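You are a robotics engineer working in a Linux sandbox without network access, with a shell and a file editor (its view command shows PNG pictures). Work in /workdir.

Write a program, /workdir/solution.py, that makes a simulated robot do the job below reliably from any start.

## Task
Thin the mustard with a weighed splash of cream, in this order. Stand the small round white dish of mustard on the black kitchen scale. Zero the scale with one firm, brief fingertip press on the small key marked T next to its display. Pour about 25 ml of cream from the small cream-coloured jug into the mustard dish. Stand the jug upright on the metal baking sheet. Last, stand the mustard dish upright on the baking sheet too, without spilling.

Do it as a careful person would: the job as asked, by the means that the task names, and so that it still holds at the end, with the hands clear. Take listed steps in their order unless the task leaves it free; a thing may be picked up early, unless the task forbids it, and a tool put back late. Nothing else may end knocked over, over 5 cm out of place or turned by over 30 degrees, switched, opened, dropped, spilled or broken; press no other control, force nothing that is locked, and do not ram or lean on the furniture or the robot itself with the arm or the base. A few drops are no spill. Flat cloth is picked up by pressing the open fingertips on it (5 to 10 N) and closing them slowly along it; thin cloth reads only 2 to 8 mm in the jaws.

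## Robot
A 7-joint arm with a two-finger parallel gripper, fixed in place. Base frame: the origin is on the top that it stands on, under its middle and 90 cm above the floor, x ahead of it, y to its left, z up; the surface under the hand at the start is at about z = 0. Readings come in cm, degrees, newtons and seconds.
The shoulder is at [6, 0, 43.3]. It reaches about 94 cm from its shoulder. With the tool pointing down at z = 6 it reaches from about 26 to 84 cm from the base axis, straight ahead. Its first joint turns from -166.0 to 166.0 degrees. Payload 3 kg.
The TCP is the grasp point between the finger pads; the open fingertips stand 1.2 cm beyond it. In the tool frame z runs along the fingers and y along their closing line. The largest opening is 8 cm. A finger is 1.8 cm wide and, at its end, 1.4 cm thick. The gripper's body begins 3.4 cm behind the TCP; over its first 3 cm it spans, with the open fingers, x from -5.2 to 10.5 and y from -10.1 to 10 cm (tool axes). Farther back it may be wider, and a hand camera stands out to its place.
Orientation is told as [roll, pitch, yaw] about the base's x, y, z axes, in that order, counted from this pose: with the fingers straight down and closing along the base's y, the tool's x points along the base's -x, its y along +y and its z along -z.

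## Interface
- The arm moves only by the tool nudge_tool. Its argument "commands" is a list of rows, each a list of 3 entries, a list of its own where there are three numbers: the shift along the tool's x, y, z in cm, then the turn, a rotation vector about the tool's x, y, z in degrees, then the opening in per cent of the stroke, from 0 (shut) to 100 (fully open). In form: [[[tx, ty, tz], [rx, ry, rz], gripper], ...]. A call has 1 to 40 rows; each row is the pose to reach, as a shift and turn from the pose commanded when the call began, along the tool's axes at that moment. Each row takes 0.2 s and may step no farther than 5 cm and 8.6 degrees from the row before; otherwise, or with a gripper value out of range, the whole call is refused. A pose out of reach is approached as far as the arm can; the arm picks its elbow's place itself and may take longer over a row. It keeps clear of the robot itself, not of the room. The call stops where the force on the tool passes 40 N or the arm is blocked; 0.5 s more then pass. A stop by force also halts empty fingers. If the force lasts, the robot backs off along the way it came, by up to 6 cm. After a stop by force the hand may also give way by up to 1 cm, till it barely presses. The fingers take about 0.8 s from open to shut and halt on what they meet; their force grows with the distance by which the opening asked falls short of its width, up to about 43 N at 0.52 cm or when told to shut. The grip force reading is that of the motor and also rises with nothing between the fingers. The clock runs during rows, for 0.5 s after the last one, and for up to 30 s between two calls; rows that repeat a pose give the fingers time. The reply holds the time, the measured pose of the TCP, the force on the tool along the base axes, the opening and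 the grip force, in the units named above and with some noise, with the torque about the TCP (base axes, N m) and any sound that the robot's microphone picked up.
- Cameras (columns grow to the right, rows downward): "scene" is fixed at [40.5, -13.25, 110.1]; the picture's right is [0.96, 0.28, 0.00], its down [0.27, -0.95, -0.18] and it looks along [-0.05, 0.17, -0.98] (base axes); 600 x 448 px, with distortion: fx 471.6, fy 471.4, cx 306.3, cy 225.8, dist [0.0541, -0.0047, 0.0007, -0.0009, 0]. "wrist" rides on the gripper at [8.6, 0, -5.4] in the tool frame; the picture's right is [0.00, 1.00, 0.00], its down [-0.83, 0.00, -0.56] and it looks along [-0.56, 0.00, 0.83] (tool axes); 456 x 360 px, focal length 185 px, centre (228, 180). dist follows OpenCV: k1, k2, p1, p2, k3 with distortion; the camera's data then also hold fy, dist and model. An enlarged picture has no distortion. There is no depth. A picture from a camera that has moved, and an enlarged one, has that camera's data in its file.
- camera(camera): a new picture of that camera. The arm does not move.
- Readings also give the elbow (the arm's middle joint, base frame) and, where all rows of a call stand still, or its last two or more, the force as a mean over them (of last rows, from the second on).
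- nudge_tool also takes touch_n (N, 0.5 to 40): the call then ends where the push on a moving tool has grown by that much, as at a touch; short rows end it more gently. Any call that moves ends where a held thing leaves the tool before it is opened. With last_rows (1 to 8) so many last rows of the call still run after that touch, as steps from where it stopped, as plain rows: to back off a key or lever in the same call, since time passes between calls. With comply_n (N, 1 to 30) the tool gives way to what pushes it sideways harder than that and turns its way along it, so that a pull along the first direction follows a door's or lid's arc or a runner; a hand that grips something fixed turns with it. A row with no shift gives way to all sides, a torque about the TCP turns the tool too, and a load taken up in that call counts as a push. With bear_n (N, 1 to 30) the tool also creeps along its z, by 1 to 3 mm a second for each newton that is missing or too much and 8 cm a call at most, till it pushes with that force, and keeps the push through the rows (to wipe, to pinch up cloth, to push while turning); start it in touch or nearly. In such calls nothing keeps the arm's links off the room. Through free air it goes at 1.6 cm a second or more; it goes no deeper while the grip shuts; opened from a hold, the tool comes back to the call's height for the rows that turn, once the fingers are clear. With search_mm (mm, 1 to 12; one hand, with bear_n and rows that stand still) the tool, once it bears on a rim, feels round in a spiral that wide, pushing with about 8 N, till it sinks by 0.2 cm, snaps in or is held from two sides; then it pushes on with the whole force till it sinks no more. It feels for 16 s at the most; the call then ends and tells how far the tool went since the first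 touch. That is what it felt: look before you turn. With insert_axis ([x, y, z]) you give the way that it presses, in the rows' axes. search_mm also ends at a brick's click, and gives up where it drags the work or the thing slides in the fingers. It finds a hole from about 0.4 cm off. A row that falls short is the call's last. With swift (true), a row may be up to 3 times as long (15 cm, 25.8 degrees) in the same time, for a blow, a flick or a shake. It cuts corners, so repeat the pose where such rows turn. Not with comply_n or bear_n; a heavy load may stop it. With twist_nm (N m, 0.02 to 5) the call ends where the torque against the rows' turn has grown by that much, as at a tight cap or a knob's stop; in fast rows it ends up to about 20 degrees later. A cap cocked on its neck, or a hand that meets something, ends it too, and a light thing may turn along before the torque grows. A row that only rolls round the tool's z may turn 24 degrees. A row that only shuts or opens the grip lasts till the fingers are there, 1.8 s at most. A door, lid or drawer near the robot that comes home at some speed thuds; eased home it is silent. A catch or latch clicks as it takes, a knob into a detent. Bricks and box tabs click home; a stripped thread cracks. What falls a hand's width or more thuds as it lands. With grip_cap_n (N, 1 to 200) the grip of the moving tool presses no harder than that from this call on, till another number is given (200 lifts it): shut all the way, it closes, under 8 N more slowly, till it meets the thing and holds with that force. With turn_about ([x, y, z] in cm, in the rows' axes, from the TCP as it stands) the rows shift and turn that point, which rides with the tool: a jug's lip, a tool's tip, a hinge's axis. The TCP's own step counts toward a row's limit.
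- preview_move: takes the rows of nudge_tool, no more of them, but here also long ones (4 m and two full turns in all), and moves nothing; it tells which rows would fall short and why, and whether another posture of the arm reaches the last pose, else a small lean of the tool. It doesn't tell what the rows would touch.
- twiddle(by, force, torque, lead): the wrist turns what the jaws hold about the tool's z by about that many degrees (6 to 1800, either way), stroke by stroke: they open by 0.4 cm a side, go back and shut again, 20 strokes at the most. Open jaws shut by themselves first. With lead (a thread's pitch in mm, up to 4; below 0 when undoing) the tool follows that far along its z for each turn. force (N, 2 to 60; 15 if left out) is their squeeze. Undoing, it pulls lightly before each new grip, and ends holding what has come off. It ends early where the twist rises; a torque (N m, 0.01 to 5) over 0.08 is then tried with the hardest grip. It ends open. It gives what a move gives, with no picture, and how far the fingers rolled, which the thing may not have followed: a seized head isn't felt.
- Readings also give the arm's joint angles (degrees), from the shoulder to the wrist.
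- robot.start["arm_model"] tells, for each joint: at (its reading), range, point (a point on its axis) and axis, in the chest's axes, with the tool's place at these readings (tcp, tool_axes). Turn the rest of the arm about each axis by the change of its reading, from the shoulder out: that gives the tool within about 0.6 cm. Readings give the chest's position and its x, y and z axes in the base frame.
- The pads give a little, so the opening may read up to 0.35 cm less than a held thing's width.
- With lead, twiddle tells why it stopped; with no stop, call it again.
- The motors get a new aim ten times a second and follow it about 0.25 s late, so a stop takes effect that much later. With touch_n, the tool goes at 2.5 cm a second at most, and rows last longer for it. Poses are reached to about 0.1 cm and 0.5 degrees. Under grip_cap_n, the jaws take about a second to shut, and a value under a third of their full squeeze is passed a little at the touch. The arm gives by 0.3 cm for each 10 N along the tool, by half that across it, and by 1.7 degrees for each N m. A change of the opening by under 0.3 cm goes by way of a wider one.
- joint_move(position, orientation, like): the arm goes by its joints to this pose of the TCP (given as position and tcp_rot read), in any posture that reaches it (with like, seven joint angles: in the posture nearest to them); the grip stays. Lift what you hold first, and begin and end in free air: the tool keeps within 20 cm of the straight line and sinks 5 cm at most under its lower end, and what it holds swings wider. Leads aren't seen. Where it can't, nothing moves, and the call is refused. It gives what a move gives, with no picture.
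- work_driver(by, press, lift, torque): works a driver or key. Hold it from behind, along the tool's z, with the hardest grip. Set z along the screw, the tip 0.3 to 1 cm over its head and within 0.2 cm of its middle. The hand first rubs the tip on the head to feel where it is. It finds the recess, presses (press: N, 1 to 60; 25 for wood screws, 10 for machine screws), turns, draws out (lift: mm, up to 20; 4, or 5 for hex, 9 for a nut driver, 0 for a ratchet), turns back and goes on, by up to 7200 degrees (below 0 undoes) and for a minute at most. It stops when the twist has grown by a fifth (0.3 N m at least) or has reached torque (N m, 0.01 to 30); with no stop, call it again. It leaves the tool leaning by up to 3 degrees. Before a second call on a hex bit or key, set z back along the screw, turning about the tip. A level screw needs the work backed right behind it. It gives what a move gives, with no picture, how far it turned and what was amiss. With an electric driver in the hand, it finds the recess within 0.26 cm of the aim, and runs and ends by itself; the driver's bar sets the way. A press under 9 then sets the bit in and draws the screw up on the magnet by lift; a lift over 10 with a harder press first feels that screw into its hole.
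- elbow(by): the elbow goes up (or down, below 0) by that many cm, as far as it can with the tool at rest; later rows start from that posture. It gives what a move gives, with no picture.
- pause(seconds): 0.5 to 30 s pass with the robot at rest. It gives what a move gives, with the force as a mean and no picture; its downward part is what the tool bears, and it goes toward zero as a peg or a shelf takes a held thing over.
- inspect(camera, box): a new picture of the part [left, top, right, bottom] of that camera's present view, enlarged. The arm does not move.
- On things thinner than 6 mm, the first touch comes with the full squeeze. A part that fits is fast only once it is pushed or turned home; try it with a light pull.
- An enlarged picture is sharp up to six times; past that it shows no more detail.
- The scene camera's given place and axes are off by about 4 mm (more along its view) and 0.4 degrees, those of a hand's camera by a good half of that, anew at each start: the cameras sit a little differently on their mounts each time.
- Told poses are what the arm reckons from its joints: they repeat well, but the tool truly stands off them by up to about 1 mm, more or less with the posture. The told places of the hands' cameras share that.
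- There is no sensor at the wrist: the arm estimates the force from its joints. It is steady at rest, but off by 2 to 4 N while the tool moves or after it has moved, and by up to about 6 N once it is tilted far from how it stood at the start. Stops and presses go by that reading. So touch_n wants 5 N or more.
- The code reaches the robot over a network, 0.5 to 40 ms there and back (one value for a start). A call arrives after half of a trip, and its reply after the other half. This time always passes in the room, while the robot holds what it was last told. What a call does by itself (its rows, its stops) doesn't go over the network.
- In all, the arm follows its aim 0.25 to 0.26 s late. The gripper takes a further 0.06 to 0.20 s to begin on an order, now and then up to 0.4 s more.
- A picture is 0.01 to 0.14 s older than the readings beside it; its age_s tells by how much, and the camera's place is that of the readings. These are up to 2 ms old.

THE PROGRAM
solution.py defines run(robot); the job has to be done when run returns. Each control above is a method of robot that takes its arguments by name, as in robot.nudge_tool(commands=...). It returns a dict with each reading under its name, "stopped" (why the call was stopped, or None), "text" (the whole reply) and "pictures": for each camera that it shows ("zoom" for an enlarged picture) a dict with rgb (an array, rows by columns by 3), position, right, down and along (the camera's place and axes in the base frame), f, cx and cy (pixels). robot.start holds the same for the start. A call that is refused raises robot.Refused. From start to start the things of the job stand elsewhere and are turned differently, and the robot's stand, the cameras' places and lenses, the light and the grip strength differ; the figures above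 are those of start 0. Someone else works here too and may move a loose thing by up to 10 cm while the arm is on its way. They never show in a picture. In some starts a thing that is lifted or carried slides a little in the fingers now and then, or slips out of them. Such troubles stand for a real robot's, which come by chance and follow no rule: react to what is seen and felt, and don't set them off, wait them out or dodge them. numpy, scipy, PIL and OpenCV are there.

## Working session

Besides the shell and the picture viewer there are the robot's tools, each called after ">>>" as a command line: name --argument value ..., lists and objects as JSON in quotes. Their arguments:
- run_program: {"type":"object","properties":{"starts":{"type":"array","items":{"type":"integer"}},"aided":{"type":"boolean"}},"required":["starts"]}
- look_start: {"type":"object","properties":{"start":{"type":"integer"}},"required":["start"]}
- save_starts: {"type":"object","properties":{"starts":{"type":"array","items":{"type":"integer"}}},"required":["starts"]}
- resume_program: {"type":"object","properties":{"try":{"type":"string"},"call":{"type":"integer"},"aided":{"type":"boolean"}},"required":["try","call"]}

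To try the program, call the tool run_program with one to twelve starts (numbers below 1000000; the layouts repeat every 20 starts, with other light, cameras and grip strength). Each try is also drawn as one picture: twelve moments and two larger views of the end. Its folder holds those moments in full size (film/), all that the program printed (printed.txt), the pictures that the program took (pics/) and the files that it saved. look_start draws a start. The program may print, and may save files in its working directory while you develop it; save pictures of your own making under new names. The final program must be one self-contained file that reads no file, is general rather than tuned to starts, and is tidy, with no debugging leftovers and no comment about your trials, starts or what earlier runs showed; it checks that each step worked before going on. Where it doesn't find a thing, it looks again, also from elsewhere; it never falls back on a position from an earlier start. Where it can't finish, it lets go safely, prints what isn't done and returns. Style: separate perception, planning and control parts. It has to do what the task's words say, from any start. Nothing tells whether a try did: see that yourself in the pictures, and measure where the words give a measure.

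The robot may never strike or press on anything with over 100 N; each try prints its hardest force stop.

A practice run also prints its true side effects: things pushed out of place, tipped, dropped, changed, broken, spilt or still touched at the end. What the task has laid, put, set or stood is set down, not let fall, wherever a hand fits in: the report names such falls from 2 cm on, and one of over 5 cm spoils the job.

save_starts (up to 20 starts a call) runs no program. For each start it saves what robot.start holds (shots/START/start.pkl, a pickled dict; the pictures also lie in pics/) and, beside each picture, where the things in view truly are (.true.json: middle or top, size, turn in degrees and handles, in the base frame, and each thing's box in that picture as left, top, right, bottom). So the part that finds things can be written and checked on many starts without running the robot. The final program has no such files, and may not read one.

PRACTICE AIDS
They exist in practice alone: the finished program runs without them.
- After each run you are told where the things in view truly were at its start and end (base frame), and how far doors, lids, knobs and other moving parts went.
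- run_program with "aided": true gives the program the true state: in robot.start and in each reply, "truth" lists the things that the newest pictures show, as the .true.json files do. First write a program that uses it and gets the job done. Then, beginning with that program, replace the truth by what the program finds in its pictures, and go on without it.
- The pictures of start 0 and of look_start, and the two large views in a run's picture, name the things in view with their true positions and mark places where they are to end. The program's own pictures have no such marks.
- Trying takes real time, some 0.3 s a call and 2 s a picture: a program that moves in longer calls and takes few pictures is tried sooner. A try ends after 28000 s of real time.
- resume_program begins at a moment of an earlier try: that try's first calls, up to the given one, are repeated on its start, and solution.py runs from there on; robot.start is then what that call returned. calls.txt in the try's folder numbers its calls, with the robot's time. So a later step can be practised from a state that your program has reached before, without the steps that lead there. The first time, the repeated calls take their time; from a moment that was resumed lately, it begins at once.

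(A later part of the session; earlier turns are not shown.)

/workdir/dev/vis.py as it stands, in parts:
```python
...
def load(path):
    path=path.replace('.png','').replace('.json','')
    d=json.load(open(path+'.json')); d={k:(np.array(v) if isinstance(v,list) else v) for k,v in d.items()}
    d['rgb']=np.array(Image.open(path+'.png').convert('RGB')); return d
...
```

```bash
cd /workdir; ls; ls dev runs; cat dev/p0_head.py; cat dev/lib0.py; cat dev/vis.py; cat dev/mont.py
```

```text
dev
pics
runs
shots
solution.py
start0
dev:
aided1.py
cal0.npy
ev.py
lib0.py
mont.py
p0_head.py
vis.py

runs:
002_start0
003_start0
004_start16
005_start16
006_start16
007_start1
007_start3
007_start5
007_start7
008_start0
008_start10
008_start11
008_start12
008_start13
008_start14
008_start15
008_start2
008_start4
008_start6
008_start8
008_start9
"""Thin the mustard with a weighed splash of cream.

The file has four parts: the shapes of the things, perception (pictures in, poses and weights out),
planning (grasps, routes and arm postures) and control (the arm, and the job's steps with their checks).
Lengths are in cm, angles in degrees and places in the base frame, unless a name says otherwise.
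"""
from dataclasses import dataclass
from itertools import product

import cv2
import numpy as np
from scipy.spatial.transform import Rotation

UP = np.array([0.0, 0.0, 1.0])
FLAT = np.array([1.0, 1.0, 0.0])


def heading(angle):
    """The level unit vector(s) at this angle from the base's x axis."""
    a = np.radians(angle)
    return np.stack([np.cos(a), np.sin(a), np.zeros_like(a)], -1)


def wrap(angle):
    return (angle + 180.0) % 360.0 - 180.0


def turned(yaw, pitch=0.0):
    """Rotation(s) that dip the x axis by pitch and then swing it round the vertical by yaw."""
    yaw, pitch = np.broadcast_arrays(np.radians(yaw), np.radians(pitch))
    cy, sy, cp, sp = np.cos(yaw), np.sin(yaw), np.cos(pitch), np.sin(pitch)
    rows = [[cy * cp, -sy, cy * sp], [sy * cp, cy, sy * sp], [-sp, np.zeros_like(sp), cp]]
    return np.stack([np.stack(row, -1) for row in rows], -2)
import numpy as np, pickle, time
from scipy.spatial.transform import Rotation as Rot
R0=np.diag([-1.,1,-1])
def rot_of(rpy): return Rot.from_euler('xyz',rpy,degrees=True).as_matrix()@R0
def rpy_of(R): return Rot.from_matrix(R@R0).as_euler('xyz',degrees=True)
def Rz(a): return Rot.from_euler('z',a,degrees=True).as_matrix()
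def Ry(a): return Rot.from_euler('y',a,degrees=True).as_matrix()
def tool(yaw,pitch=0): return Rz(yaw)@Ry(pitch)@R0
CAMP=np.array([8.6,0,-5.4])
class Arm:
    def __init__(s,robot):
        s.r=robot; s.last=robot.start; s.grip=100 if robot.start['gripper_width']>7.8 else 0; s.truth={}
        s.take(robot.start)
    def take(s,o):
        if 'position' in o:
            s.last=o; s.p=np.array(o['position'],float); s.R=rot_of(o['tcp_rot'])
        for t in o.get('truth',[]) or []: s.truth[t['name']]=t
        return o
    def rows(s,poses,grip=None):
        g=s.grip if grip is None else grip
        return [[(s.R.T@(p-s.p)).tolist(),Rot.from_matrix(s.R.T@R).as_rotvec(degrees=True).tolist(),g] for p,R in poses]
    def move(s,p,R=None,step=4.0,turn=7.5,grip=None,hold=0,**kw):
        R=s.R if R is None else R; p=np.array(p,float)
        if grip is not None: s.grip=grip
        rv=Rot.from_matrix(s.R.T@R).as_rotvec()
        n=int(max(1,np.ceil(np.linalg.norm(p-s.p)/step),np.ceil(np.degrees(np.linalg.norm(rv))/turn)))
        poses=[(s.p+(p-s.p)*k/n,s.R@Rot.from_rotvec(rv*k/n).as_matrix()) for k in range(1,n+1)]+[(p,R)]*hold
        for i in range(0,len(poses),40):
            o=s.take(s.r.nudge_tool(commands=s.rows(poses[i:i+40]),**kw))
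            if o['stopped']: print('STOP',o['stopped']); break
        return o
    def setgrip(s,g,**kw):
        s.grip=g
        return s.take(s.r.nudge_tool(commands=[[[0,0,0],[0,0,0],g]],**kw))
    def look_from(s,target,yaw,pitch,dist,**kw):
        R=tool(yaw,pitch); a=R@np.array([-0.56,0,0.83]); c=np.array(target)-a*dist
        return s.move(c-R@CAMP,R,**kw)
    def zoom(s,cam,pt,half):
        o=s.take(s.r.camera(camera=cam)); P=o['pictures'][cam]
        d=np.array(pt)-P['position']; z=d@P['along']; u=P['cx']+P['f']*(d@P['right'])/z; v=P['cy']+P['f']*(d@P['down'])/z; h=P['f']*half/z
        H,W=P['rgb'].shape[:2]
        o=s.take(s.r.inspect(camera=cam,box=[int(max(0,u-h)),int(max(0,v-h)),int(min(W,u+h)),int(min(H,v+h))]))
        return o
def brief(o): return {k:o.get(k) for k in ['time','position','tcp_rot','contact_force','ft_torque','gripper_width','grip_force','joint angles','stopped']}
import json, numpy as np, cv2
from PIL import Image
def load(path):
    path=path.replace('.png','').replace('.json','')
    d=json.load(open(path+'.json')); d={k:(np.array(v) if isinstance(v,list) else v) for k,v in d.items()}
    d['rgb']=np.array(Image.open(path+'.png').convert('RGB')); return d
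def proj(P,X):
    d=np.asarray(X,float)-P['position']; z=d@P['along']; x=d@P['right']/z; y=d@P['down']/z
    if P.get('dist') is not None:
        k1,k2,p1,p2,k3=P['dist']; r=x*x+y*y; g=1+k1*r+k2*r*r+k3*r**3
        x,y=x*g+2*p1*x*y+p2*(r+2*x*x), y*g+p1*(r+2*y*y)+2*p2*x*y
    return np.stack([P['cx']+P['f']*x,P['cy']+P.get('fy',P['f'])*y],-1)
def ortho(P,c,z,half,res,yaw=0):
    n=int(2*half/res); u=(np.arange(n)-(n-1)/2)*res; U,V=np.meshgrid(u,-u)
    cs,sn=np.cos(np.radians(yaw)),np.sin(np.radians(yaw))
    X=np.stack([c[0]+U*cs-V*sn,c[1]+U*sn+V*cs,np.full_like(U,z)],-1); uv=proj(P,X).astype(np.float32)
    return cv2.remap(P['rgb'],uv[...,0],uv[...,1],cv2.INTER_CUBIC)
def grid(im,half,res,step=1):
    im=im.copy(); n=im.shape[0]; o=im.copy()
    for k in np.arange(-int(half),int(half)+.01,step):
        p=int(round((n-1)/2+k/res)); col=(255,0,0) if abs(k)<1e-6 else (0,255,255)
        cv2.line(o,(p,0),(p,n),col,1); cv2.line(o,(0,p),(n,p),col,1)
    return (im*0.6+o*0.4).astype(np.uint8)
def line(im,P,X,col=(0,255,0),s=1,closed=True):
    uv=(proj(P,X)+0.5)*s-0.5
    cv2.polylines(im,[np.round(uv*16).astype(np.int32)],closed,col,1,cv2.LINE_AA,4)
def circ(c,r,z,n=90):
    t=np.linspace(0,2*np.pi,n,endpoint=False); return np.stack([c[0]+r*np.cos(t),c[1]+r*np.sin(t),np.full(n,z)],-1)
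import sys
from PIL import Image, ImageDraw
def mont(files,out,cols=3,w=600):
    ims=[Image.open(f).convert('RGB') for f in files]
    ims=[im.resize((w,int(im.size[1]*w/im.size[0])),Image.LANCZOS) for im in ims]
    h=max(im.size[1] for im in ims); rows=(len(ims)+cols-1)//cols
    M=Image.new('RGB',(w*cols,h*rows))
    for i,im in enumerate(ims):
        ImageDraw.Draw(im).text((3,3),'/'.join(files[i].split('/')[-3:]).replace('pics/',''),fill=(0,255,0))
        M.paste(im,((i%cols)*w,(i//cols)*h))
    M.save(out)
if __name__=='__main__':
    mont(sys.argv[4:],sys.argv[1],int(sys.argv[2]),int(sys.argv[3]))
```

```bash
cd /workdir; cat dev/aided1.py; cat shots/0/pics/000_scene.true.json | head -c 3000; echo; cat shots/0/pics/000_scene.json; cat shots/0/pics/000_wrist.json
```

```text
import numpy as np, pickle, time
from scipy.spatial.transform import Rotation as Rot
R0=np.diag([-1.,1,-1])
def rot_of(rpy): return Rot.from_euler('xyz',rpy,degrees=True).as_matrix()@R0
def rpy_of(R): return Rot.from_matrix(R@R0).as_euler('xyz',degrees=True)
def Rz(a): return Rot.from_euler('z',a,degrees=True).as_matrix()
def Ry(a): return Rot.from_euler('y',a,degrees=True).as_matrix()
def tool(yaw,pitch=0): return Rz(yaw)@Ry(pitch)@R0
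CAMP=np.array([8.6,0,-5.4])
class Arm:
    def __init__(s,robot):
        s.r=robot; s.last=robot.start; s.grip=100 if robot.start['gripper_width']>7.8 else 0; s.truth={}
        s.take(robot.start)
    def take(s,o):
        if 'position' in o:
            s.last=o; s.p=np.array(o['position'],float); s.R=rot_of(o['tcp_rot'])
        for t in o.get('truth',[]) or []: s.truth[t['name']]=t
        return o
    def rows(s,poses,grip=None):
        g=s.grip if grip is None else grip
        return [[(s.R.T@(p-s.p)).tolist(),Rot.from_matrix(s.R.T@R).as_rotvec(degrees=True).tolist(),g] for p,R in poses]
    def move(s,p,R=None,step=4.0,turn=7.5,grip=None,hold=0,**kw):
        R=s.R if R is None else R; p=np.array(p,float)
        if grip is not None: s.grip=grip
        rv=Rot.from_matrix(s.R.T@R).as_rotvec()
        n=int(max(1,np.ceil(np.linalg.norm(p-s.p)/step),np.ceil(np.degrees(np.linalg.norm(rv))/turn)))
        poses=[(s.p+(p-s.p)*k/n,s.R@Rot.from_rotvec(rv*k/n).as_matrix()) for k in range(1,n+1)]+[(p,R)]*hold
        for i in range(0,len(poses),40):
            o=s.take(s.r.nudge_tool(commands=s.rows(poses[i:i+40]),**kw))
            if o['stopped']: print('STOP',o['stopped']); break
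        return o
    def setgrip(s,g,**kw):
        s.grip=g
        return s.take(s.r.nudge_tool(commands=[[[0,0,0],[0,0,0],g]],**kw))
    def look_from(s,target,yaw,pitch,dist,**kw):
        R=tool(yaw,pitch); a=R@np.array([-0.56,0,0.83]); c=np.array(target)-a*dist
        return s.move(c-R@CAMP,R,**kw)
    def zoom(s,cam,pt,half):
        o=s.take(s.r.camera(camera=cam)); P=o['pictures'][cam]
        d=np.array(pt)-P['position']; z=d@P['along']; u=P['cx']+P['f']*(d@P['right'])/z; v=P['cy']+P['f']*(d@P['down'])/z; h=P['f']*half/z
        H,W=P['rgb'].shape[:2]
        o=s.take(s.r.inspect(camera=cam,box=[int(max(0,u-h)),int(max(0,v-h)),int(min(W,u+h)),int(min(H,v+h))]))
        return o
def brief(o): return {k:o.get(k) for k in ['time','position','tcp_rot','contact_force','ft_torque','gripper_width','grip_force','joint angles','stopped']}
def uv(a): return np.array([np.cos(np.radians(a)),np.sin(np.radians(a)),0])
def az(p): return np.degrees(np.arctan2(p[1],p[0]-6))
def unwrap(yaw,p): return (yaw-az(p)+135)%360-135+az(p)
UP=np.array([0,0,1.]); FL=np.array([1,1,0.])
def run(robot):
    LOG=open('log.txt','w')
    a=Arm(robot); T=a.truth; st={'yaw':0.,'pitch':0.,'held':None}
    prev={}
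    def log(tag):
        o=a.last; s=''
        for n in ('mustard dish','milk jug','baking sheet','kitchen scale pan'):
            if n in T:
                c=np.array(T[n].get('centre',T[n].get('top')))
                if n==st['held']: s+=' inhand %s tilt %s yawrel %.0f'%(np.round(a.R.T@(c-a.p),1),T[n]['tilt'],(T[n]['yaw']-st['yaw'])%360)
                elif n in prev and np.linalg.norm((c-prev[n])[:2])>0.5: s+=' MOVED %s %s -> %s'%(n,prev[n],c)
                prev[n]=c
        LOG.flush(); print('%5.1f'%o['time'],tag,np.round(a.p,1),'w',o['gripper_width'],'g',o['grip_force'],'q',np.round(o['joint angles']).astype(int).tolist(),s,(o['stopped'] or '')[:90],o.get('heard',''),file=LOG,flush=True)
    def go(tag,p,yaw=None,pitch=0,v=20,w=35,off=np.zeros(3),grip=None,**kw):
        yaw=st['yaw'] if yaw is None else yaw
        if grip is not None: a.grip=grip
        p0=a.p+a.R@off; y0,t0=st['yaw'],st['pitch']
        n=int(np.ceil(1.5*max(np.linalg.norm(p-p0)/v,abs(yaw-y0)/w,abs(pitch-t0)/w,0.2)/0.2*1.1))
        poses=[]
        for k in range(1,n+1):
            s=k/n; s=s*s*(3-2*s); R=tool(y0+(yaw-y0)*s,t0+(pitch-t0)*s); poses.append((p0+(p-p0)*s-R@off,R))
        poses.append(poses[-1])
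        for i in range(0,len(poses),40):
            o=a.take(robot.nudge_tool(commands=a.rows(poses[i:i+40]),**kw)); st['yaw'],st['pitch']=yaw,pitch; log(tag)
        return o
    def look(c='wrist'): a.take(robot.camera(camera=c))
    def dishpos(): return np.array(T['mustard dish']['centre'])*FL
    def jugpos(): J=T['milk jug']; return np.array(J['centre'])*FL-2*uv(J['yaw']),J['yaw']
    go('up',np.array([40,15,42.]),20,30); look(); look('scene')
    pan=np.array(T['kitchen scale pan']['top']); ax=T['kitchen scale pan']['yaw']+90; key=np.array(T['kitchen scale tare button']['centre']); disp=pan-10.4*uv(ax)
    def pick_dish(z0,yaw,side):
        for k in range(3):
            d=dishpos(); go('dish above',d+side*4*uv(yaw+90)+(z0+12)*UP,yaw,grip=30); look()
            if np.linalg.norm(dishpos()-d)>0.4: continue
            go('dish down',d+side*4*uv(yaw+90)+(z0+2.9)*UP,v=10); 
            if np.linalg.norm(dishpos()-d)<0.4: break
            go('up',a.p+9*UP)
        a.setgrip(0); st['held']='mustard dish'; log('shut'); look()
    def put(tag,p,off,opening):
        go(tag,p+0.6*UP,off=off,v=6); go(tag+' touch',p-0.5*UP,off=off,v=2,touch_n=6); a.setgrip(opening); log('open'); st['held']=None; go('up',a.p+10*UP,v=12); look()
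    jug,hy=jugpos(); d=dishpos(); best=None
    for yaw in np.arange(-60,61,15)+az(d):
        for side in (1,-1):
            l=tool(yaw).T@(jug-d-side*4*uv(yaw+90)); c=min(np.hypot(max(0,abs(l[0]-2.65)-7.85),max(0,abs(l[1])-10)),10)-0.02*abs(yaw-az(d))
            if best is None or c>best[0]: best=(c,yaw,side)
    _,yaw,side=best; pick_dish(0,yaw,side); off=np.array([0,-side*4,2.9])
    go('lift',dishpos()+4*UP,off=off,v=6); go('carry',pan+2*uv(ax)+2.2*UP,ax,off=off,v=12); look(); put('put',pan+2*uv(ax),off,30)
    go('key',key+8*UP,ax,grip=0); go('key',key+2.2*UP,v=10); z=a.p[2]
    a.take(robot.nudge_tool(commands=a.rows([(key*FL+UP*(z-0.3*k),tool(ax)) for k in range(1,7)]+[(key*FL+UP*(z-0.5),tool(ax)),(key*FL+UP*(z+1),tool(ax))]),touch_n=6,last_rows=2)); log('press')
    go('up',key+20*UP,grip=50)
    for k in range(3):
        jug,hy=jugpos(); p=jug+5.9*uv(hy); yaw=unwrap(hy-180,p); go('jug above',p+17*UP,yaw); look()
        if np.linalg.norm(jugpos()[0]-jug)>0.4: continue
        go('jug down',p+8.5*UP,v=10)
        if np.linalg.norm(jugpos()[0]-jug)<0.4: break
        go('up',a.p+9*UP)
    a.setgrip(0); st['held']='milk jug'; log('shut'); look()
    base=np.array([-5.9,0,8.5]); lip=np.array([-9.7,0,-1.4])
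    go('lift',jug+4*UP,off=base,v=6); look()
    dd=ax+58; d=dishpos()
    go('carry',pan*FL-12*uv(ax)+6*UP,dd,off=base,v=12,w=30); go('carry',d-13*uv(dd)+5*UP,dd,off=base,v=12,w=30); look()
    go('tilt',d-0.5*uv(dd)+11.5*UP,dd,35,off=lip,v=6,w=15)
    go('tilt',d-0.5*uv(dd)+9*UP,dd,52,off=lip,v=6,w=10); 
    for th in np.arange(62,67.1,1.0):
        go('pour %.1f'%th,d-0.5*uv(dd)+8*UP,dd,th,off=lip,v=6,w=10); a.take(robot.pause(seconds=1)); a.zoom('wrist',disp,4.5)
    look('scene')
    go('back',d-0.5*uv(dd)+11.5*UP,dd,35,off=lip,v=6,w=20); go('back',d-13*uv(dd)+5*UP,dd,0,off=base,v=6,w=20); look()
    S=T['baking sheet']; sc=np.array(S.get('top',S.get('centre')))*FL+0.4*UP; e=uv(S['yaw']); e=e if e@uv(ax)>0 else -e
    go('carry',sc-9*e+4*UP,ax,off=base,v=12); look(); put('put',sc-9*e,base,50)
    go('up',a.p+6*UP)
    pick_dish(1.8,ax,-1); off=np.array([0,4,2.9])
    go('lift',dishpos()+4*UP,off=off,v=6); go('carry',sc+10*e+3.6*UP,ax+60,off=off,v=12); look(); put('put',sc+10*e,off,30)
{"time_s": 0.0, "things": [{"name": "mustard dish", "centre": [52.8, 33.8, 1.6], "size": [8.4, 8.4, 3.1], "yaw": -176.0, "tilt": 0, "foot_top_z": [0.0, 3.1], "box": [394, 113, 431, 151]}, {"name": "kitchen scale pan", "top": [54.8, 17.0, 1.8], "size": [14.6, 14.0], "yaw": -90.0}, {"name": "kitchen scale tare button", "centre": [44.4, 11.5, 1.9], "handles": [[44.4, 11.5, 2.1]], "moves": "slides", "axis": [0.0, 0.0, -1.0], "now": -0.0, "shut_open": [0.0, 0.2], "box": [350, 207, 357, 214]}, {"name": "milk jug", "centre": [21.8, 22.1, 5.0], "size": [11.5, 7.5, 10.0], "yaw": 151.0, "tilt": 0, "foot_top_z": [0.0, 10.0], "handles": [[17.1, 24.6, 6.4]], "box": [254, 118, 295, 162]}, {"name": "baking sheet", "top": [48.5, -9.5, 0.4], "size": [35.5, 23.5], "yaw": 0.0}, {"name": "small glass bowl",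 "centre": [31.4, 55.8, 2.3], "size": [9.0, 9.0, 4.6], "yaw": -90.0, "tilt": 0, "foot_top_z": [0.0, 4.6], "box": [332, 5, 369, 44]}, {"name": "spoon", "centre": [24.5, 11.5, 0.9], "size": [18.9, 3.9, 1.8], "yaw": 6.0, "tilt": 0, "foot_top_z": [0.0, 1.8], "handles": [[21.9, 11.2, 0.8]], "box": [234, 181, 312, 201]}, {"name": "teaspoon", "centre": [22.5, 7.0, 0.7], "size": [14.0, 2.9, 1.4], "yaw": -2.0, "tilt": 0, "foot_top_z": [0.0, 1.4], "handles": [[20.6, 7.1, 0.7]], "box": [232, 195, 287, 216]}]}
{"position": [40.5, -13.25, 110.1], "right": [0.9615, 0.275, 0.0], "down": [0.2707, -0.9465, -0.1758], "along": [-0.0483, 0.169, -0.9844], "f": 471.6, "cx": 306.3, "cy": 225.8, "fy": 471.4, "dist": [0.0541, -0.0047, 0.0007, -0.0009, 0], "model": "radial", "age_s": 0.073}{"position": [14.85, 38.9, 34.99], "right": [0.001, 1.0, -0.0028], "down": [0.8278, 0.0007, 0.5609], "along": [0.5609, -0.0029, -0.8278], "f": 185.1, "cx": 228.0, "cy": 180.0, "age_s": 0.029}
```

```bash
cd /workdir; python3 dev/mont.py /tmp/m.png 4 480 $(for i in 0 1 2 3 4 5 6 7 8 9 10 11; do echo shots/$i/pics/000_scene.png; done); ls runs/008_start0/pics | tr '\n' ' '; cat runs/008_start0/log.txt | cut -c1-220
```

```text
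000_scene.json 000_scene.png 000_wrist.json 000_wrist.png 002_wrist.json 002_wrist.png 003_scene.json 003_scene.png 005_wrist.json 005_wrist.png 009_wrist.json 009_wrist.png 013_wrist.json 013_wrist.png 019_wrist.json 019_wrist.png 027_wrist.json 027_wrist.png 030_wrist.json 030_wrist.png 033_wrist.json 033_wrist.png 037_wrist.json 037_wrist.png 044_wrist.json 044_wrist.png 045_zoom.json 045_zoom.png 048_wrist.json 048_wrist.png 049_zoom.json 049_zoom.png 053_wrist.json 053_wrist.png 054_zoom.json 054_zoom.png 057_wrist.json 057_wrist.png 058_zoom.json 058_zoom.png 062_wrist.json 062_wrist.png 063_zoom.json 063_zoom.png 066_wrist.json 066_wrist.png 067_zoom.json 067_zoom.png 068_scene.json 068_scene.png 072_wrist.json 072_wrist.png 074_wrist.json 074_wrist.png 080_wrist.json 080_wrist.png 084_wrist.json 084_wrist.png 088_wrist.json 088_wrist.png 092_wrist.json 092_wrist.png 098_wrist.json 098_wrist.png   3.5 up [40. 15. 42.] w 7.99 g 0.1 q [47, -12, -23, 130, -2, 90, 6]   
  7.5 dish above [50.3 37.  11.9] w 2.38 g 0.1 q [52, 37, -11, 118, 15, 26, -6]   
  9.9 dish down [50.4 37.   2.9] w 2.38 g 0.1 q [50, 50, -8, 112, 18, 19, -9]   
 11.0 shut [50.4 37.   2.9] w 0.46 g 42.7 q [50, 50, -8, 112, 18, 19, -9]  inhand [-0.2 -3.9  1.3] tilt 0 yawrel 150  
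 13.0 lift [50.6 37.2  7. ] w 0.46 g 43.6 q [50, 44, -9, 115, 17, 22, -8]  inhand [-0.1 -3.9  1.4] tilt 0 yawrel 150  
 16.1 carry [56.7 21.   6.9] w 0.46 g 43.1 q [41, 43, -15, 121, 30, 20, 2]  inhand [-0.1 -3.9  1.4] tilt 0 yawrel 150  
 17.4 put [56.8 21.   5.3] w 0.46 g 42.6 q [40, 45, -14, 119, 30, 19, 1]  inhand [-0.1 -3.9  1.4] tilt 0 yawrel 150  
 18.9 put touch [56.9 21.   4.7] w 0.46 g 42.7 q [39, 46, -13, 119, 30, 18, 1]  inhand [-0.1 -3.9  1.3] tilt 0 yawrel 150 stopped in row 5: the force on the tool changed by as much as was asked; the commanded pos 
 19.8 open [56.8 21.   4.7] w 2.37 g 0.1 q [39, 46, -13, 119, 30, 18, 1]  inhand [-0.1 -3.9  1.3] tilt 0 yawrel 150  
 22.0 up [56.9 21.  14.7] w 2.37 g 0.0 q [45, 32, -20, 125, 24, 27, 6]   
 24.1 key [44.4 11.5  9.9] w 0.0 g 33.2 q [32, 26, -8, 150, 34, 6, -10]   
 25.8 key [44.4 11.5  4. ] w 0.0 g 33.1 q [21, 38, 3, 144, 37, -3, -14]   
 28.4 press [44.4 11.5  5.8] w 0.0 g 33.2 q [24, 34, 0, 146, 37, 0, -12]   click
 30.5 up [44.4 11.4 21.9] w 4.0 g 0.1 q [50, 1, -33, 156, 2, 23, 16]   
 35.4 jug above [18.4 24.  17. ] w 4.0 g 0.1 q [-11, -10, 91, 173, 58, 12, 52]   
 37.8 jug down [18.4 24.   8.4] w 4.0 g 0.0 q [-56, -33, 144, 158, 107, 20, 13]   
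 39.0 shut [18.4 24.   8.4] w 1.25 g 42.9 q [-56, -33, 144, 158, 107, 20, 13]  inhand [-3.9 -0.   3.4] tilt 0 yawrel 180  
 41.0 lift [18.4 24.  12.6] w 1.25 g 42.7 q [-54, -21, 140, 164, 92, 13, 24]  inhand [-3.9 -0.   3.5] tilt 0 yawrel 180  
 46.5 carry [39.7 12.  14.5] w 1.25 g 42.7 q [-88, -29, 123, 155, 72, 25, -89]  inhand [-3.8 -0.1  3.5] tilt 1 yawrel 180  
 49.1 carry [46.9  1.1 13.5] w 1.25 g 43.1 q [-110, -38, 124, 146, 73, 32, -107]  inhand [-3.8 -0.1  3.5] tilt 0 yawrel 180  
 53.8 tilt [52.   9.3 15.9] w 1.25 g 42.8 q [-97, -61, 116, 121, 36, 65, -64]  inhand [-3.9 -0.1  3.5] tilt 35 yawrel 180  
 57.5 tilt [52.9 10.6 15.8] w 1.25 g 42.9 q [-101, -70, 118, 106, 25, 81, -58]  inhand [-3.9 -0.1  3.5] tilt 52 yawrel 180  
 60.1 pour 62.0 [53.5 11.8 15.9] w 1.25 g 42.9 q [-104, -75, 119, 97, 20, 91, -55]  inhand [-3.9 -0.1  3.5] tilt 62 yawrel 179  
 62.8 pour 63.0 [53.6 11.9 16. ] w 1.25 g 43.1 q [-104, -76, 119, 95, 19, 92, -55]  inhand [-3.9 -0.   3.5] tilt 63 yawrel 179  
 65.5 pour 64.0 [53.8 12.  16.1] w 1.25 g 43.8 q [-105, -76, 119, 94, 19, 93, -55]  inhand [-3.9 -0.1  3.5] tilt 64 yawrel 180  
 68.2 pour 65.0 [53.8 12.1 16.2] w 1.25 g 43.4 q [-105, -77, 120, 93, 18, 94, -55]  inhand [-3.9 -0.   3.5] tilt 65 yawrel 180  
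 70.9 pour 66.0 [53.9 12.2 16.2] w 1.25 g 43.1 q [-105, -77, 120, 92, 18, 95, -54]  inhand [-3.9 -0.1  3.5] tilt 66 yawrel 179  
 73.6 pour 67.0 [53.9 12.4 16.3] w 1.25 g 42.9 q [-106, -78, 120, 91, 17, 97, -55]  inhand [-3.9 -0.   3.5] tilt 67 yawrel 180  
 78.8 back [52.   9.3 15.9] w 1.25 g 42.9 q [-98, -61, 116, 121, 35, 64, -64]  inhand [-3.9 -0.1  3.5] tilt 35 yawrel 180  
 82.5 back [46.9  1.1 13.5] w 1.25 g 43.1 q [-111, -37, 125, 146, 71, 31, -105]  inhand [-3.9 -0.   3.5] tilt 1 yawrel 180  
 86.1 carry [33.6 -9.5 12.9] w 1.25 g 43.1 q [-116, -33, 120, 162, 91, 28, -82]  inhand [-3.9 -0.1  3.5] tilt 0 yawrel 180  
 87.8 put [33.5 -9.5  9.5] w 1.25 g 43.3 q [-122, -41, 129, 158, 101, 31, -88]  inhand [-3.9 -0.1  3.5] tilt 0 yawrel 180  
 89.3 put touch [33.6 -9.6  8.9] w 1.25 g 42.9 q [-122, -42, 130, 157, 102, 32, -88]  inhand [-3.9 -0.   3.5] tilt 0 yawrel 180 stopped in row 5: the force on the tool changed by as much as was asked; the commanded pos 
 90.4 open [33.6 -9.6  8.9] w 4.05 g 0.0 q [-122, -42, 130, 157, 103, 32, -89]  inhand [-3.9 -0.2  3.5] tilt 0 yawrel 180  
 92.5 up [33.6 -9.5 18.9] w 4.05 g 0.0 q [-88, -27, 88, 169, 68, 29, -64]   
 93.9 up [33.6 -9.6 24.9] w 4.05 g 0.1 q [-70, -43, 67, 171, 59, 47, -58]   
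 97.6 dish above [56.8 13.2 14. ] w 2.45 g 0.0 q [-105, -51, 123, 125, 68, 45, -29]   
100.0 dish down [56.9 13.1  4.7] w 2.45 g 0.0 q [-112, -62, 134, 118, 78, 40, -34]   
101.1 shut [56.9 13.1  4.7] w 0.48 g 42.8 q [-112, -61, 134, 118, 78, 40, -34]  inhand [0.  3.8 1.3] tilt 0 yawrel 151  
102.6 lift [56.9 12.9  6.9] w 0.48 g 42.6 q [-111, -59, 131, 120, 76, 42, -33]  inhand [0.  3.9 1.4] tilt 0 yawrel 151  
107.1 carry [ 62.  -11.5   7. ] w 0.48 g 43.0 q [-141, -62, 132, 112, 71, 44, -114]  inhand [0.1 3.9 1.4] tilt 1 yawrel 151  
108.9 put [ 62.  -11.5   3.9] w 0.48 g 42.6 q [-144, -65, 134, 109, 74, 43, -115]  inhand [0.1 3.9 1.4] tilt 0 yawrel 151  
110.4 put touch [ 62.  -11.4   3.3] w 0.48 g 42.9 q [-144, -66, 135, 108, 74, 43, -115]  inhand [0.1 3.9 1.3] tilt 0 yawrel 151 stopped in row 5: the force on the tool changed by as much as was asked; the commanded pos 
111.3 open [ 62.  -11.4   3.3] w 2.38 g 0.0 q [-144, -66, 135, 108, 74, 43, -115]  inhand [0.1 3.9 1.3] tilt 0 yawrel 151  
113.4 up [ 62.  -11.5  13.3] w 2.38 g 0.0 q [-136, -56, 125, 116, 66, 48, -112]   
```

View /tmp/m.png

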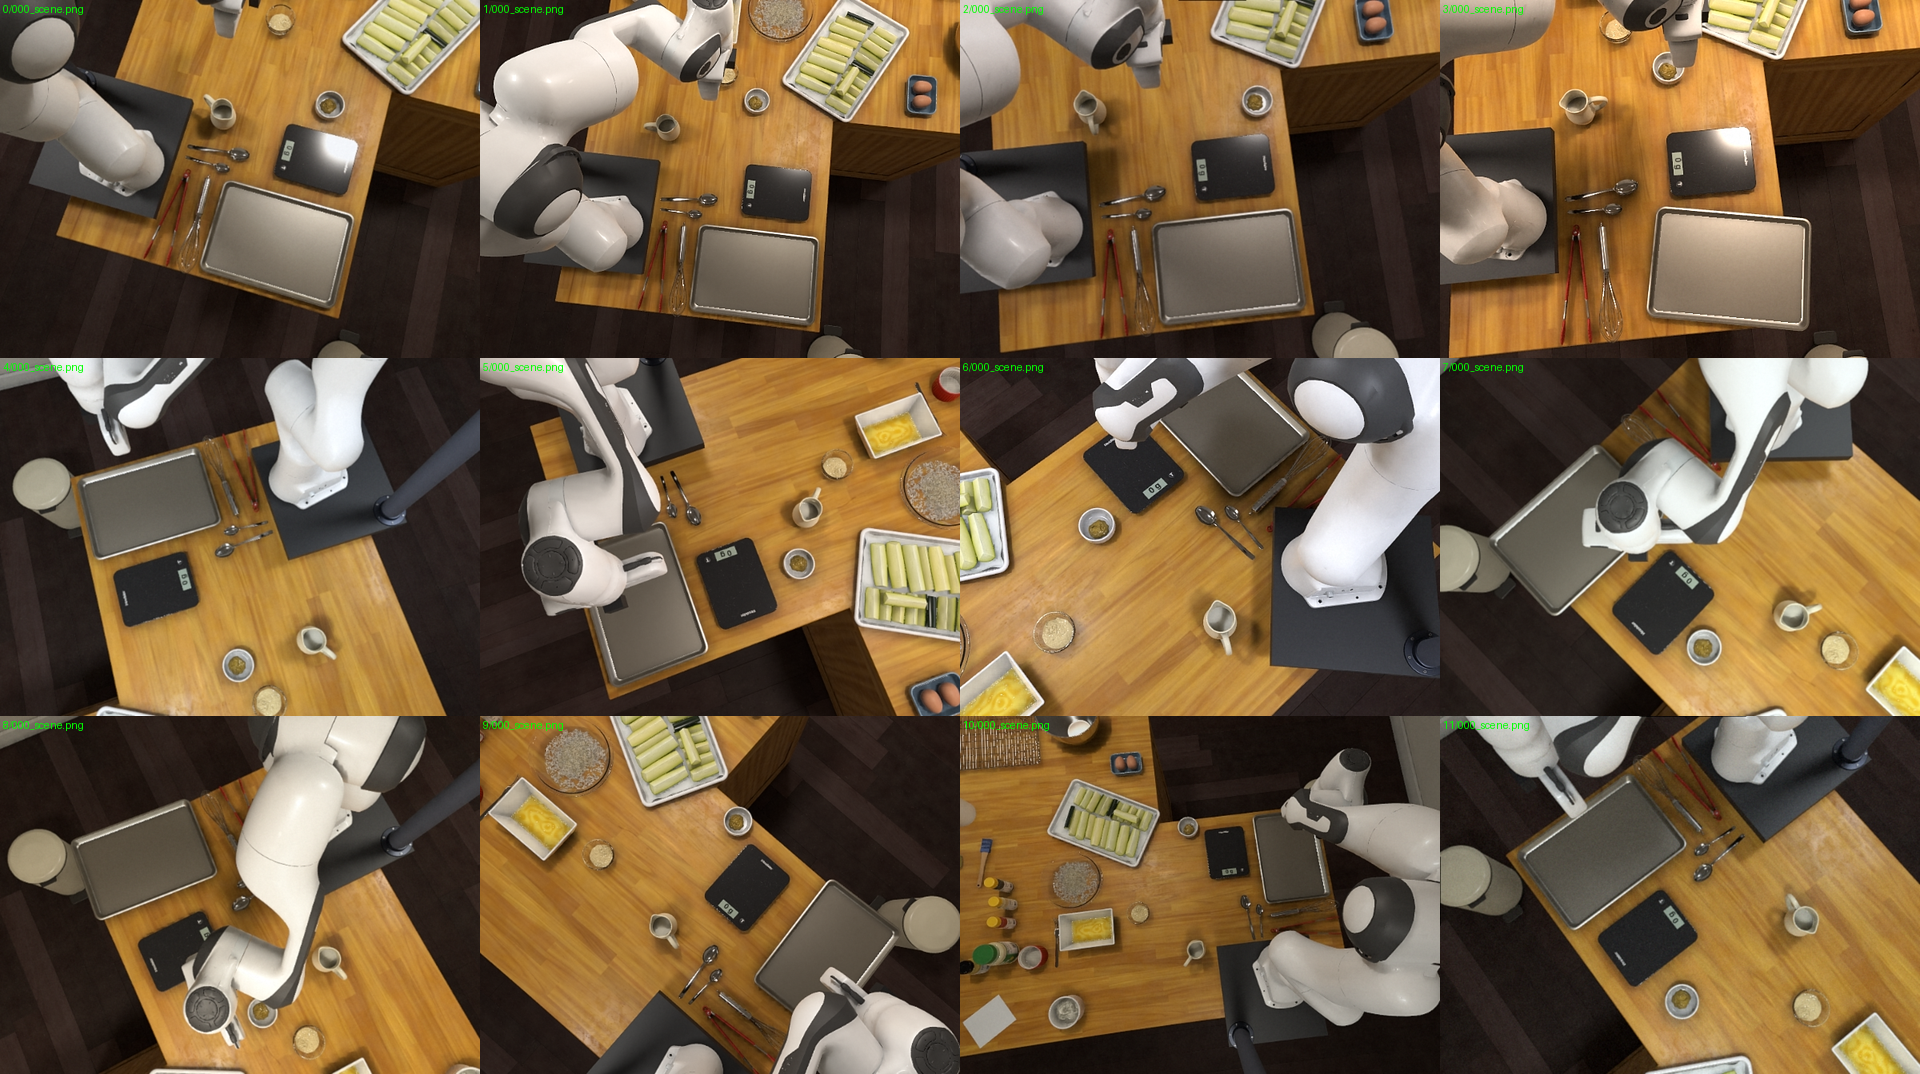

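```bash
cd /workdir; cat > dev/truth.py <<'E'
import json,glob,re,numpy as np
def truth_start(i):
    T={}
    for c in ('scene','wrist'):
        for t in json.load(open(f'/workdir/shots/{i}/pics/000_{c}.true.json'))['things']: T[t['name']]=t
    return T
if __name__=='__main__':
    import pickle
    for i in range(20):
        T=truth_start(i); s=pickle.load(open(f'shots/{i}/start.pkl','rb'))
        def g(n):
            t=T.get(n)
            return '-' if t is None else '%s y%d'%(t.get('centre',t.get('top'))[:2],t.get('yaw',0))
        print(i,'tcp',np.round(s['position']).astype(int).tolist(),int(s['tcp_rot'][2]),'| dish',g('mustard dish'),'| jug',g('milk jug'),'| pan',g('kitchen scale pan'),'| sheet',g('baking sheet'),'| bowl',g('small glass bowl'))
E
python3 dev/truth.py; python3 dev/mont.py /tmp/m.png 4 456 $(for i in 0 2 4 6 8 9 10 11 12 13 14 15; do echo runs/008_start$i/pics/002_wrist.png; done); python3 -c "
import pickle,json
s=pickle.load(open('shots/0/start.pkl','rb')); print(s.keys()); print(json.dumps(s['arm_model']))"
```

```text
0 tcp [23, 39, 30] 0 | dish [52.8, 33.8] y-176 | jug [21.8, 22.1] y151 | pan [54.8, 17.0] y-90 | sheet [48.5, -9.5] y0 | bowl [31.4, 55.8] y-90
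1 tcp [30, 42, 33] 0 | dish [43.3, 47.5] y-96 | jug [13.3, 33.4] y-174 | pan [54.8, 17.0] y-90 | sheet [48.5, -9.5] y0 | bowl [31.4, 55.8] y-90
2 tcp [36, 33, 33] 0 | dish [62.0, 29.8] y-147 | jug [16.3, 29.5] y-82 | pan [54.8, 12.0] y-90 | sheet [48.5, -14.5] y0 | bowl [31.4, 50.8] y-90
3 tcp [47, 31, 34] 0 | dish [44.3, 38.4] y-89 | jug [22.5, 28.1] y7 | pan [54.8, 12.0] y-90 | sheet [55.1, -15.0] y170 | bowl [31.4, 50.8] y-90
4 tcp [46, -15, 36] 0 | dish [36.5, 44.3] y72 | jug [14.6, 45.4] y125 | pan [54.8, 17.0] y-90 | sheet [48.5, -9.5] y0 | bowl -
5 tcp [48, -6, 35] 0 | dish [54.2, 35.0] y-177 | jug [40.7, 43.2] y134 | pan [54.8, 17.0] y-90 | sheet [48.5, -9.5] y0 | bowl -
6 tcp [45, -24, 27] 0 | dish [56.3, -8.6] y167 | jug [25.0, 14.5] y108 | pan [50.8, -26.7] y-135 | sheet [27.6, -41.0] y-45 | bowl -
7 tcp [37, -28, 29] 0 | dish [60.7, -15.4] y32 | jug [52.7, 7.5] y109 | pan [50.8, -26.7] y-135 | sheet [30.1, -47.7] y-47 | bowl -
8 tcp [46, 32, 29] 0 | dish [39.4, 43.2] y44 | jug [15.9, 39.5] y106 | pan [54.8, 17.0] y-90 | sheet [51.3, -13.8] y175 | bowl [31.4, 55.8] y-90
9 tcp [47, -10, 36] 0 | dish [66.0, 37.1] y170 | jug [28.0, 31.0] y-104 | pan [54.8, 22.0] y-90 | sheet [53.2, -9.2] y-177 | bowl -
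10 tcp [54, -13, 27] 0 | dish [65.8, 27.0] y-93 | jug [13.0, 30.6] y138 | pan [54.8, 12.0] y-90 | sheet [48.5, -14.5] y0 | bowl -
11 tcp [48, -8, 37] 0 | dish [55.8, 40.3] y-30 | jug [19.4, 41.0] y-100 | pan [54.8, 22.0] y-90 | sheet [48.5, -4.5] y0 | bowl -
12 tcp [20, 48, 35] 0 | dish [38.5, 40.1] y58 | jug [13.6, 40.9] y159 | pan [54.8, 17.0] y-90 | sheet [48.5, -9.5] y0 | bowl [31.4, 55.8] y-90
13 tcp [49, 0, 27] 0 | dish [64.0, -7.6] y-107 | jug [46.6, 4.1] y-132 | pan [54.3, -23.2] y-135 | sheet [31.1, -37.5] y-45 | bowl [65.2, 20.8] y-135
14 tcp [46, 5, 35] 0 | dish [22.2, 44.5] y37 | jug [7.8, 34.0] y-160 | pan [40.9, 36.6] y-45 | sheet [55.2, 13.4] y45 | bowl -
15 tcp [53, 17, 31] 0 | dish [51.3, 35.6] y21 | jug [29.2, 27.4] y48 | pan [54.8, 17.0] y-90 | sheet [48.5, -9.5] y0 | bowl -
16 tcp [35, 34, 34] 0 | dish [58.3, 32.7] y-96 | jug [26.9, 38.7] y-118 | pan [54.8, 17.0] y-90 | sheet [48.5, -9.5] y0 | bowl [31.4, 55.8] y-90
17 tcp [41, -10, 37] 0 | dish [54.0, 8.7] y105 | jug [45.5, -2.8] y120 | pan [54.3, -23.2] y-135 | sheet [31.1, -37.5] y-45 | bowl -
18 tcp [50, 26, 30] 0 | dish [53.6, 38.3] y156 | jug [39.9, 43.1] y137 | pan [54.8, 22.0] y-90 | sheet [48.5, -4.5] y0 | bowl -
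19 tcp [46, 14, 27] 0 | dish [50.0, 32.6] y84 | jug [27.8, 29.8] y34 | pan [54.8, 17.0] y-90 | sheet [48.5, -9.5] y0 | bowl -
dict_keys(['stopped', 'text', 'time', 'position', 'tcp_rot', 'contact_force', 'ft_torque', 'gripper_width', 'grip_force', 'joint angles', 'elbow', 'chest position', 'chest axes', 'pictures', 'arm_model'])
{"at": [63.13, -7.73, 2.81, 150.27, 0.67, 37.58, 65.43], "range": [[-164.0, 164.0], [-99.0, 99.0], [-164.0, 164.0], [6.0, 174.0], [-164.0, 164.0], [-33.0, 179.0], [-209.0, 119.0]], "point": [[6.0, 0.0, 0.0], [6.0, 0.0, 0.0], [4.08, -3.79, 31.32], [7.41, 3.68, 32.42], [19.76, 30.91, 6.96], [19.76, 30.91, 6.96], [23.41, 38.89, -3.76]], "axis": [[0.0, 0.0, 1.0], [-0.8921, 0.4519, 0.0], [-0.0608, -0.1199, 0.9909], [-0.913, 0.408, -0.0066], [0.2529, 0.553, -0.7939], [-0.9091, 0.4165, 0.0005], [-0.0014, -0.0018, -1.0]], "slides": [false, false, false, false, false, false, false], "tcp": [23.4, 38.87, -13.76], "tool_axes": [[-1.0, 0.0008, 0.0014], [0.0008, 1.0, -0.0018], [-0.0014, -0.0018, -1.0]]}
```

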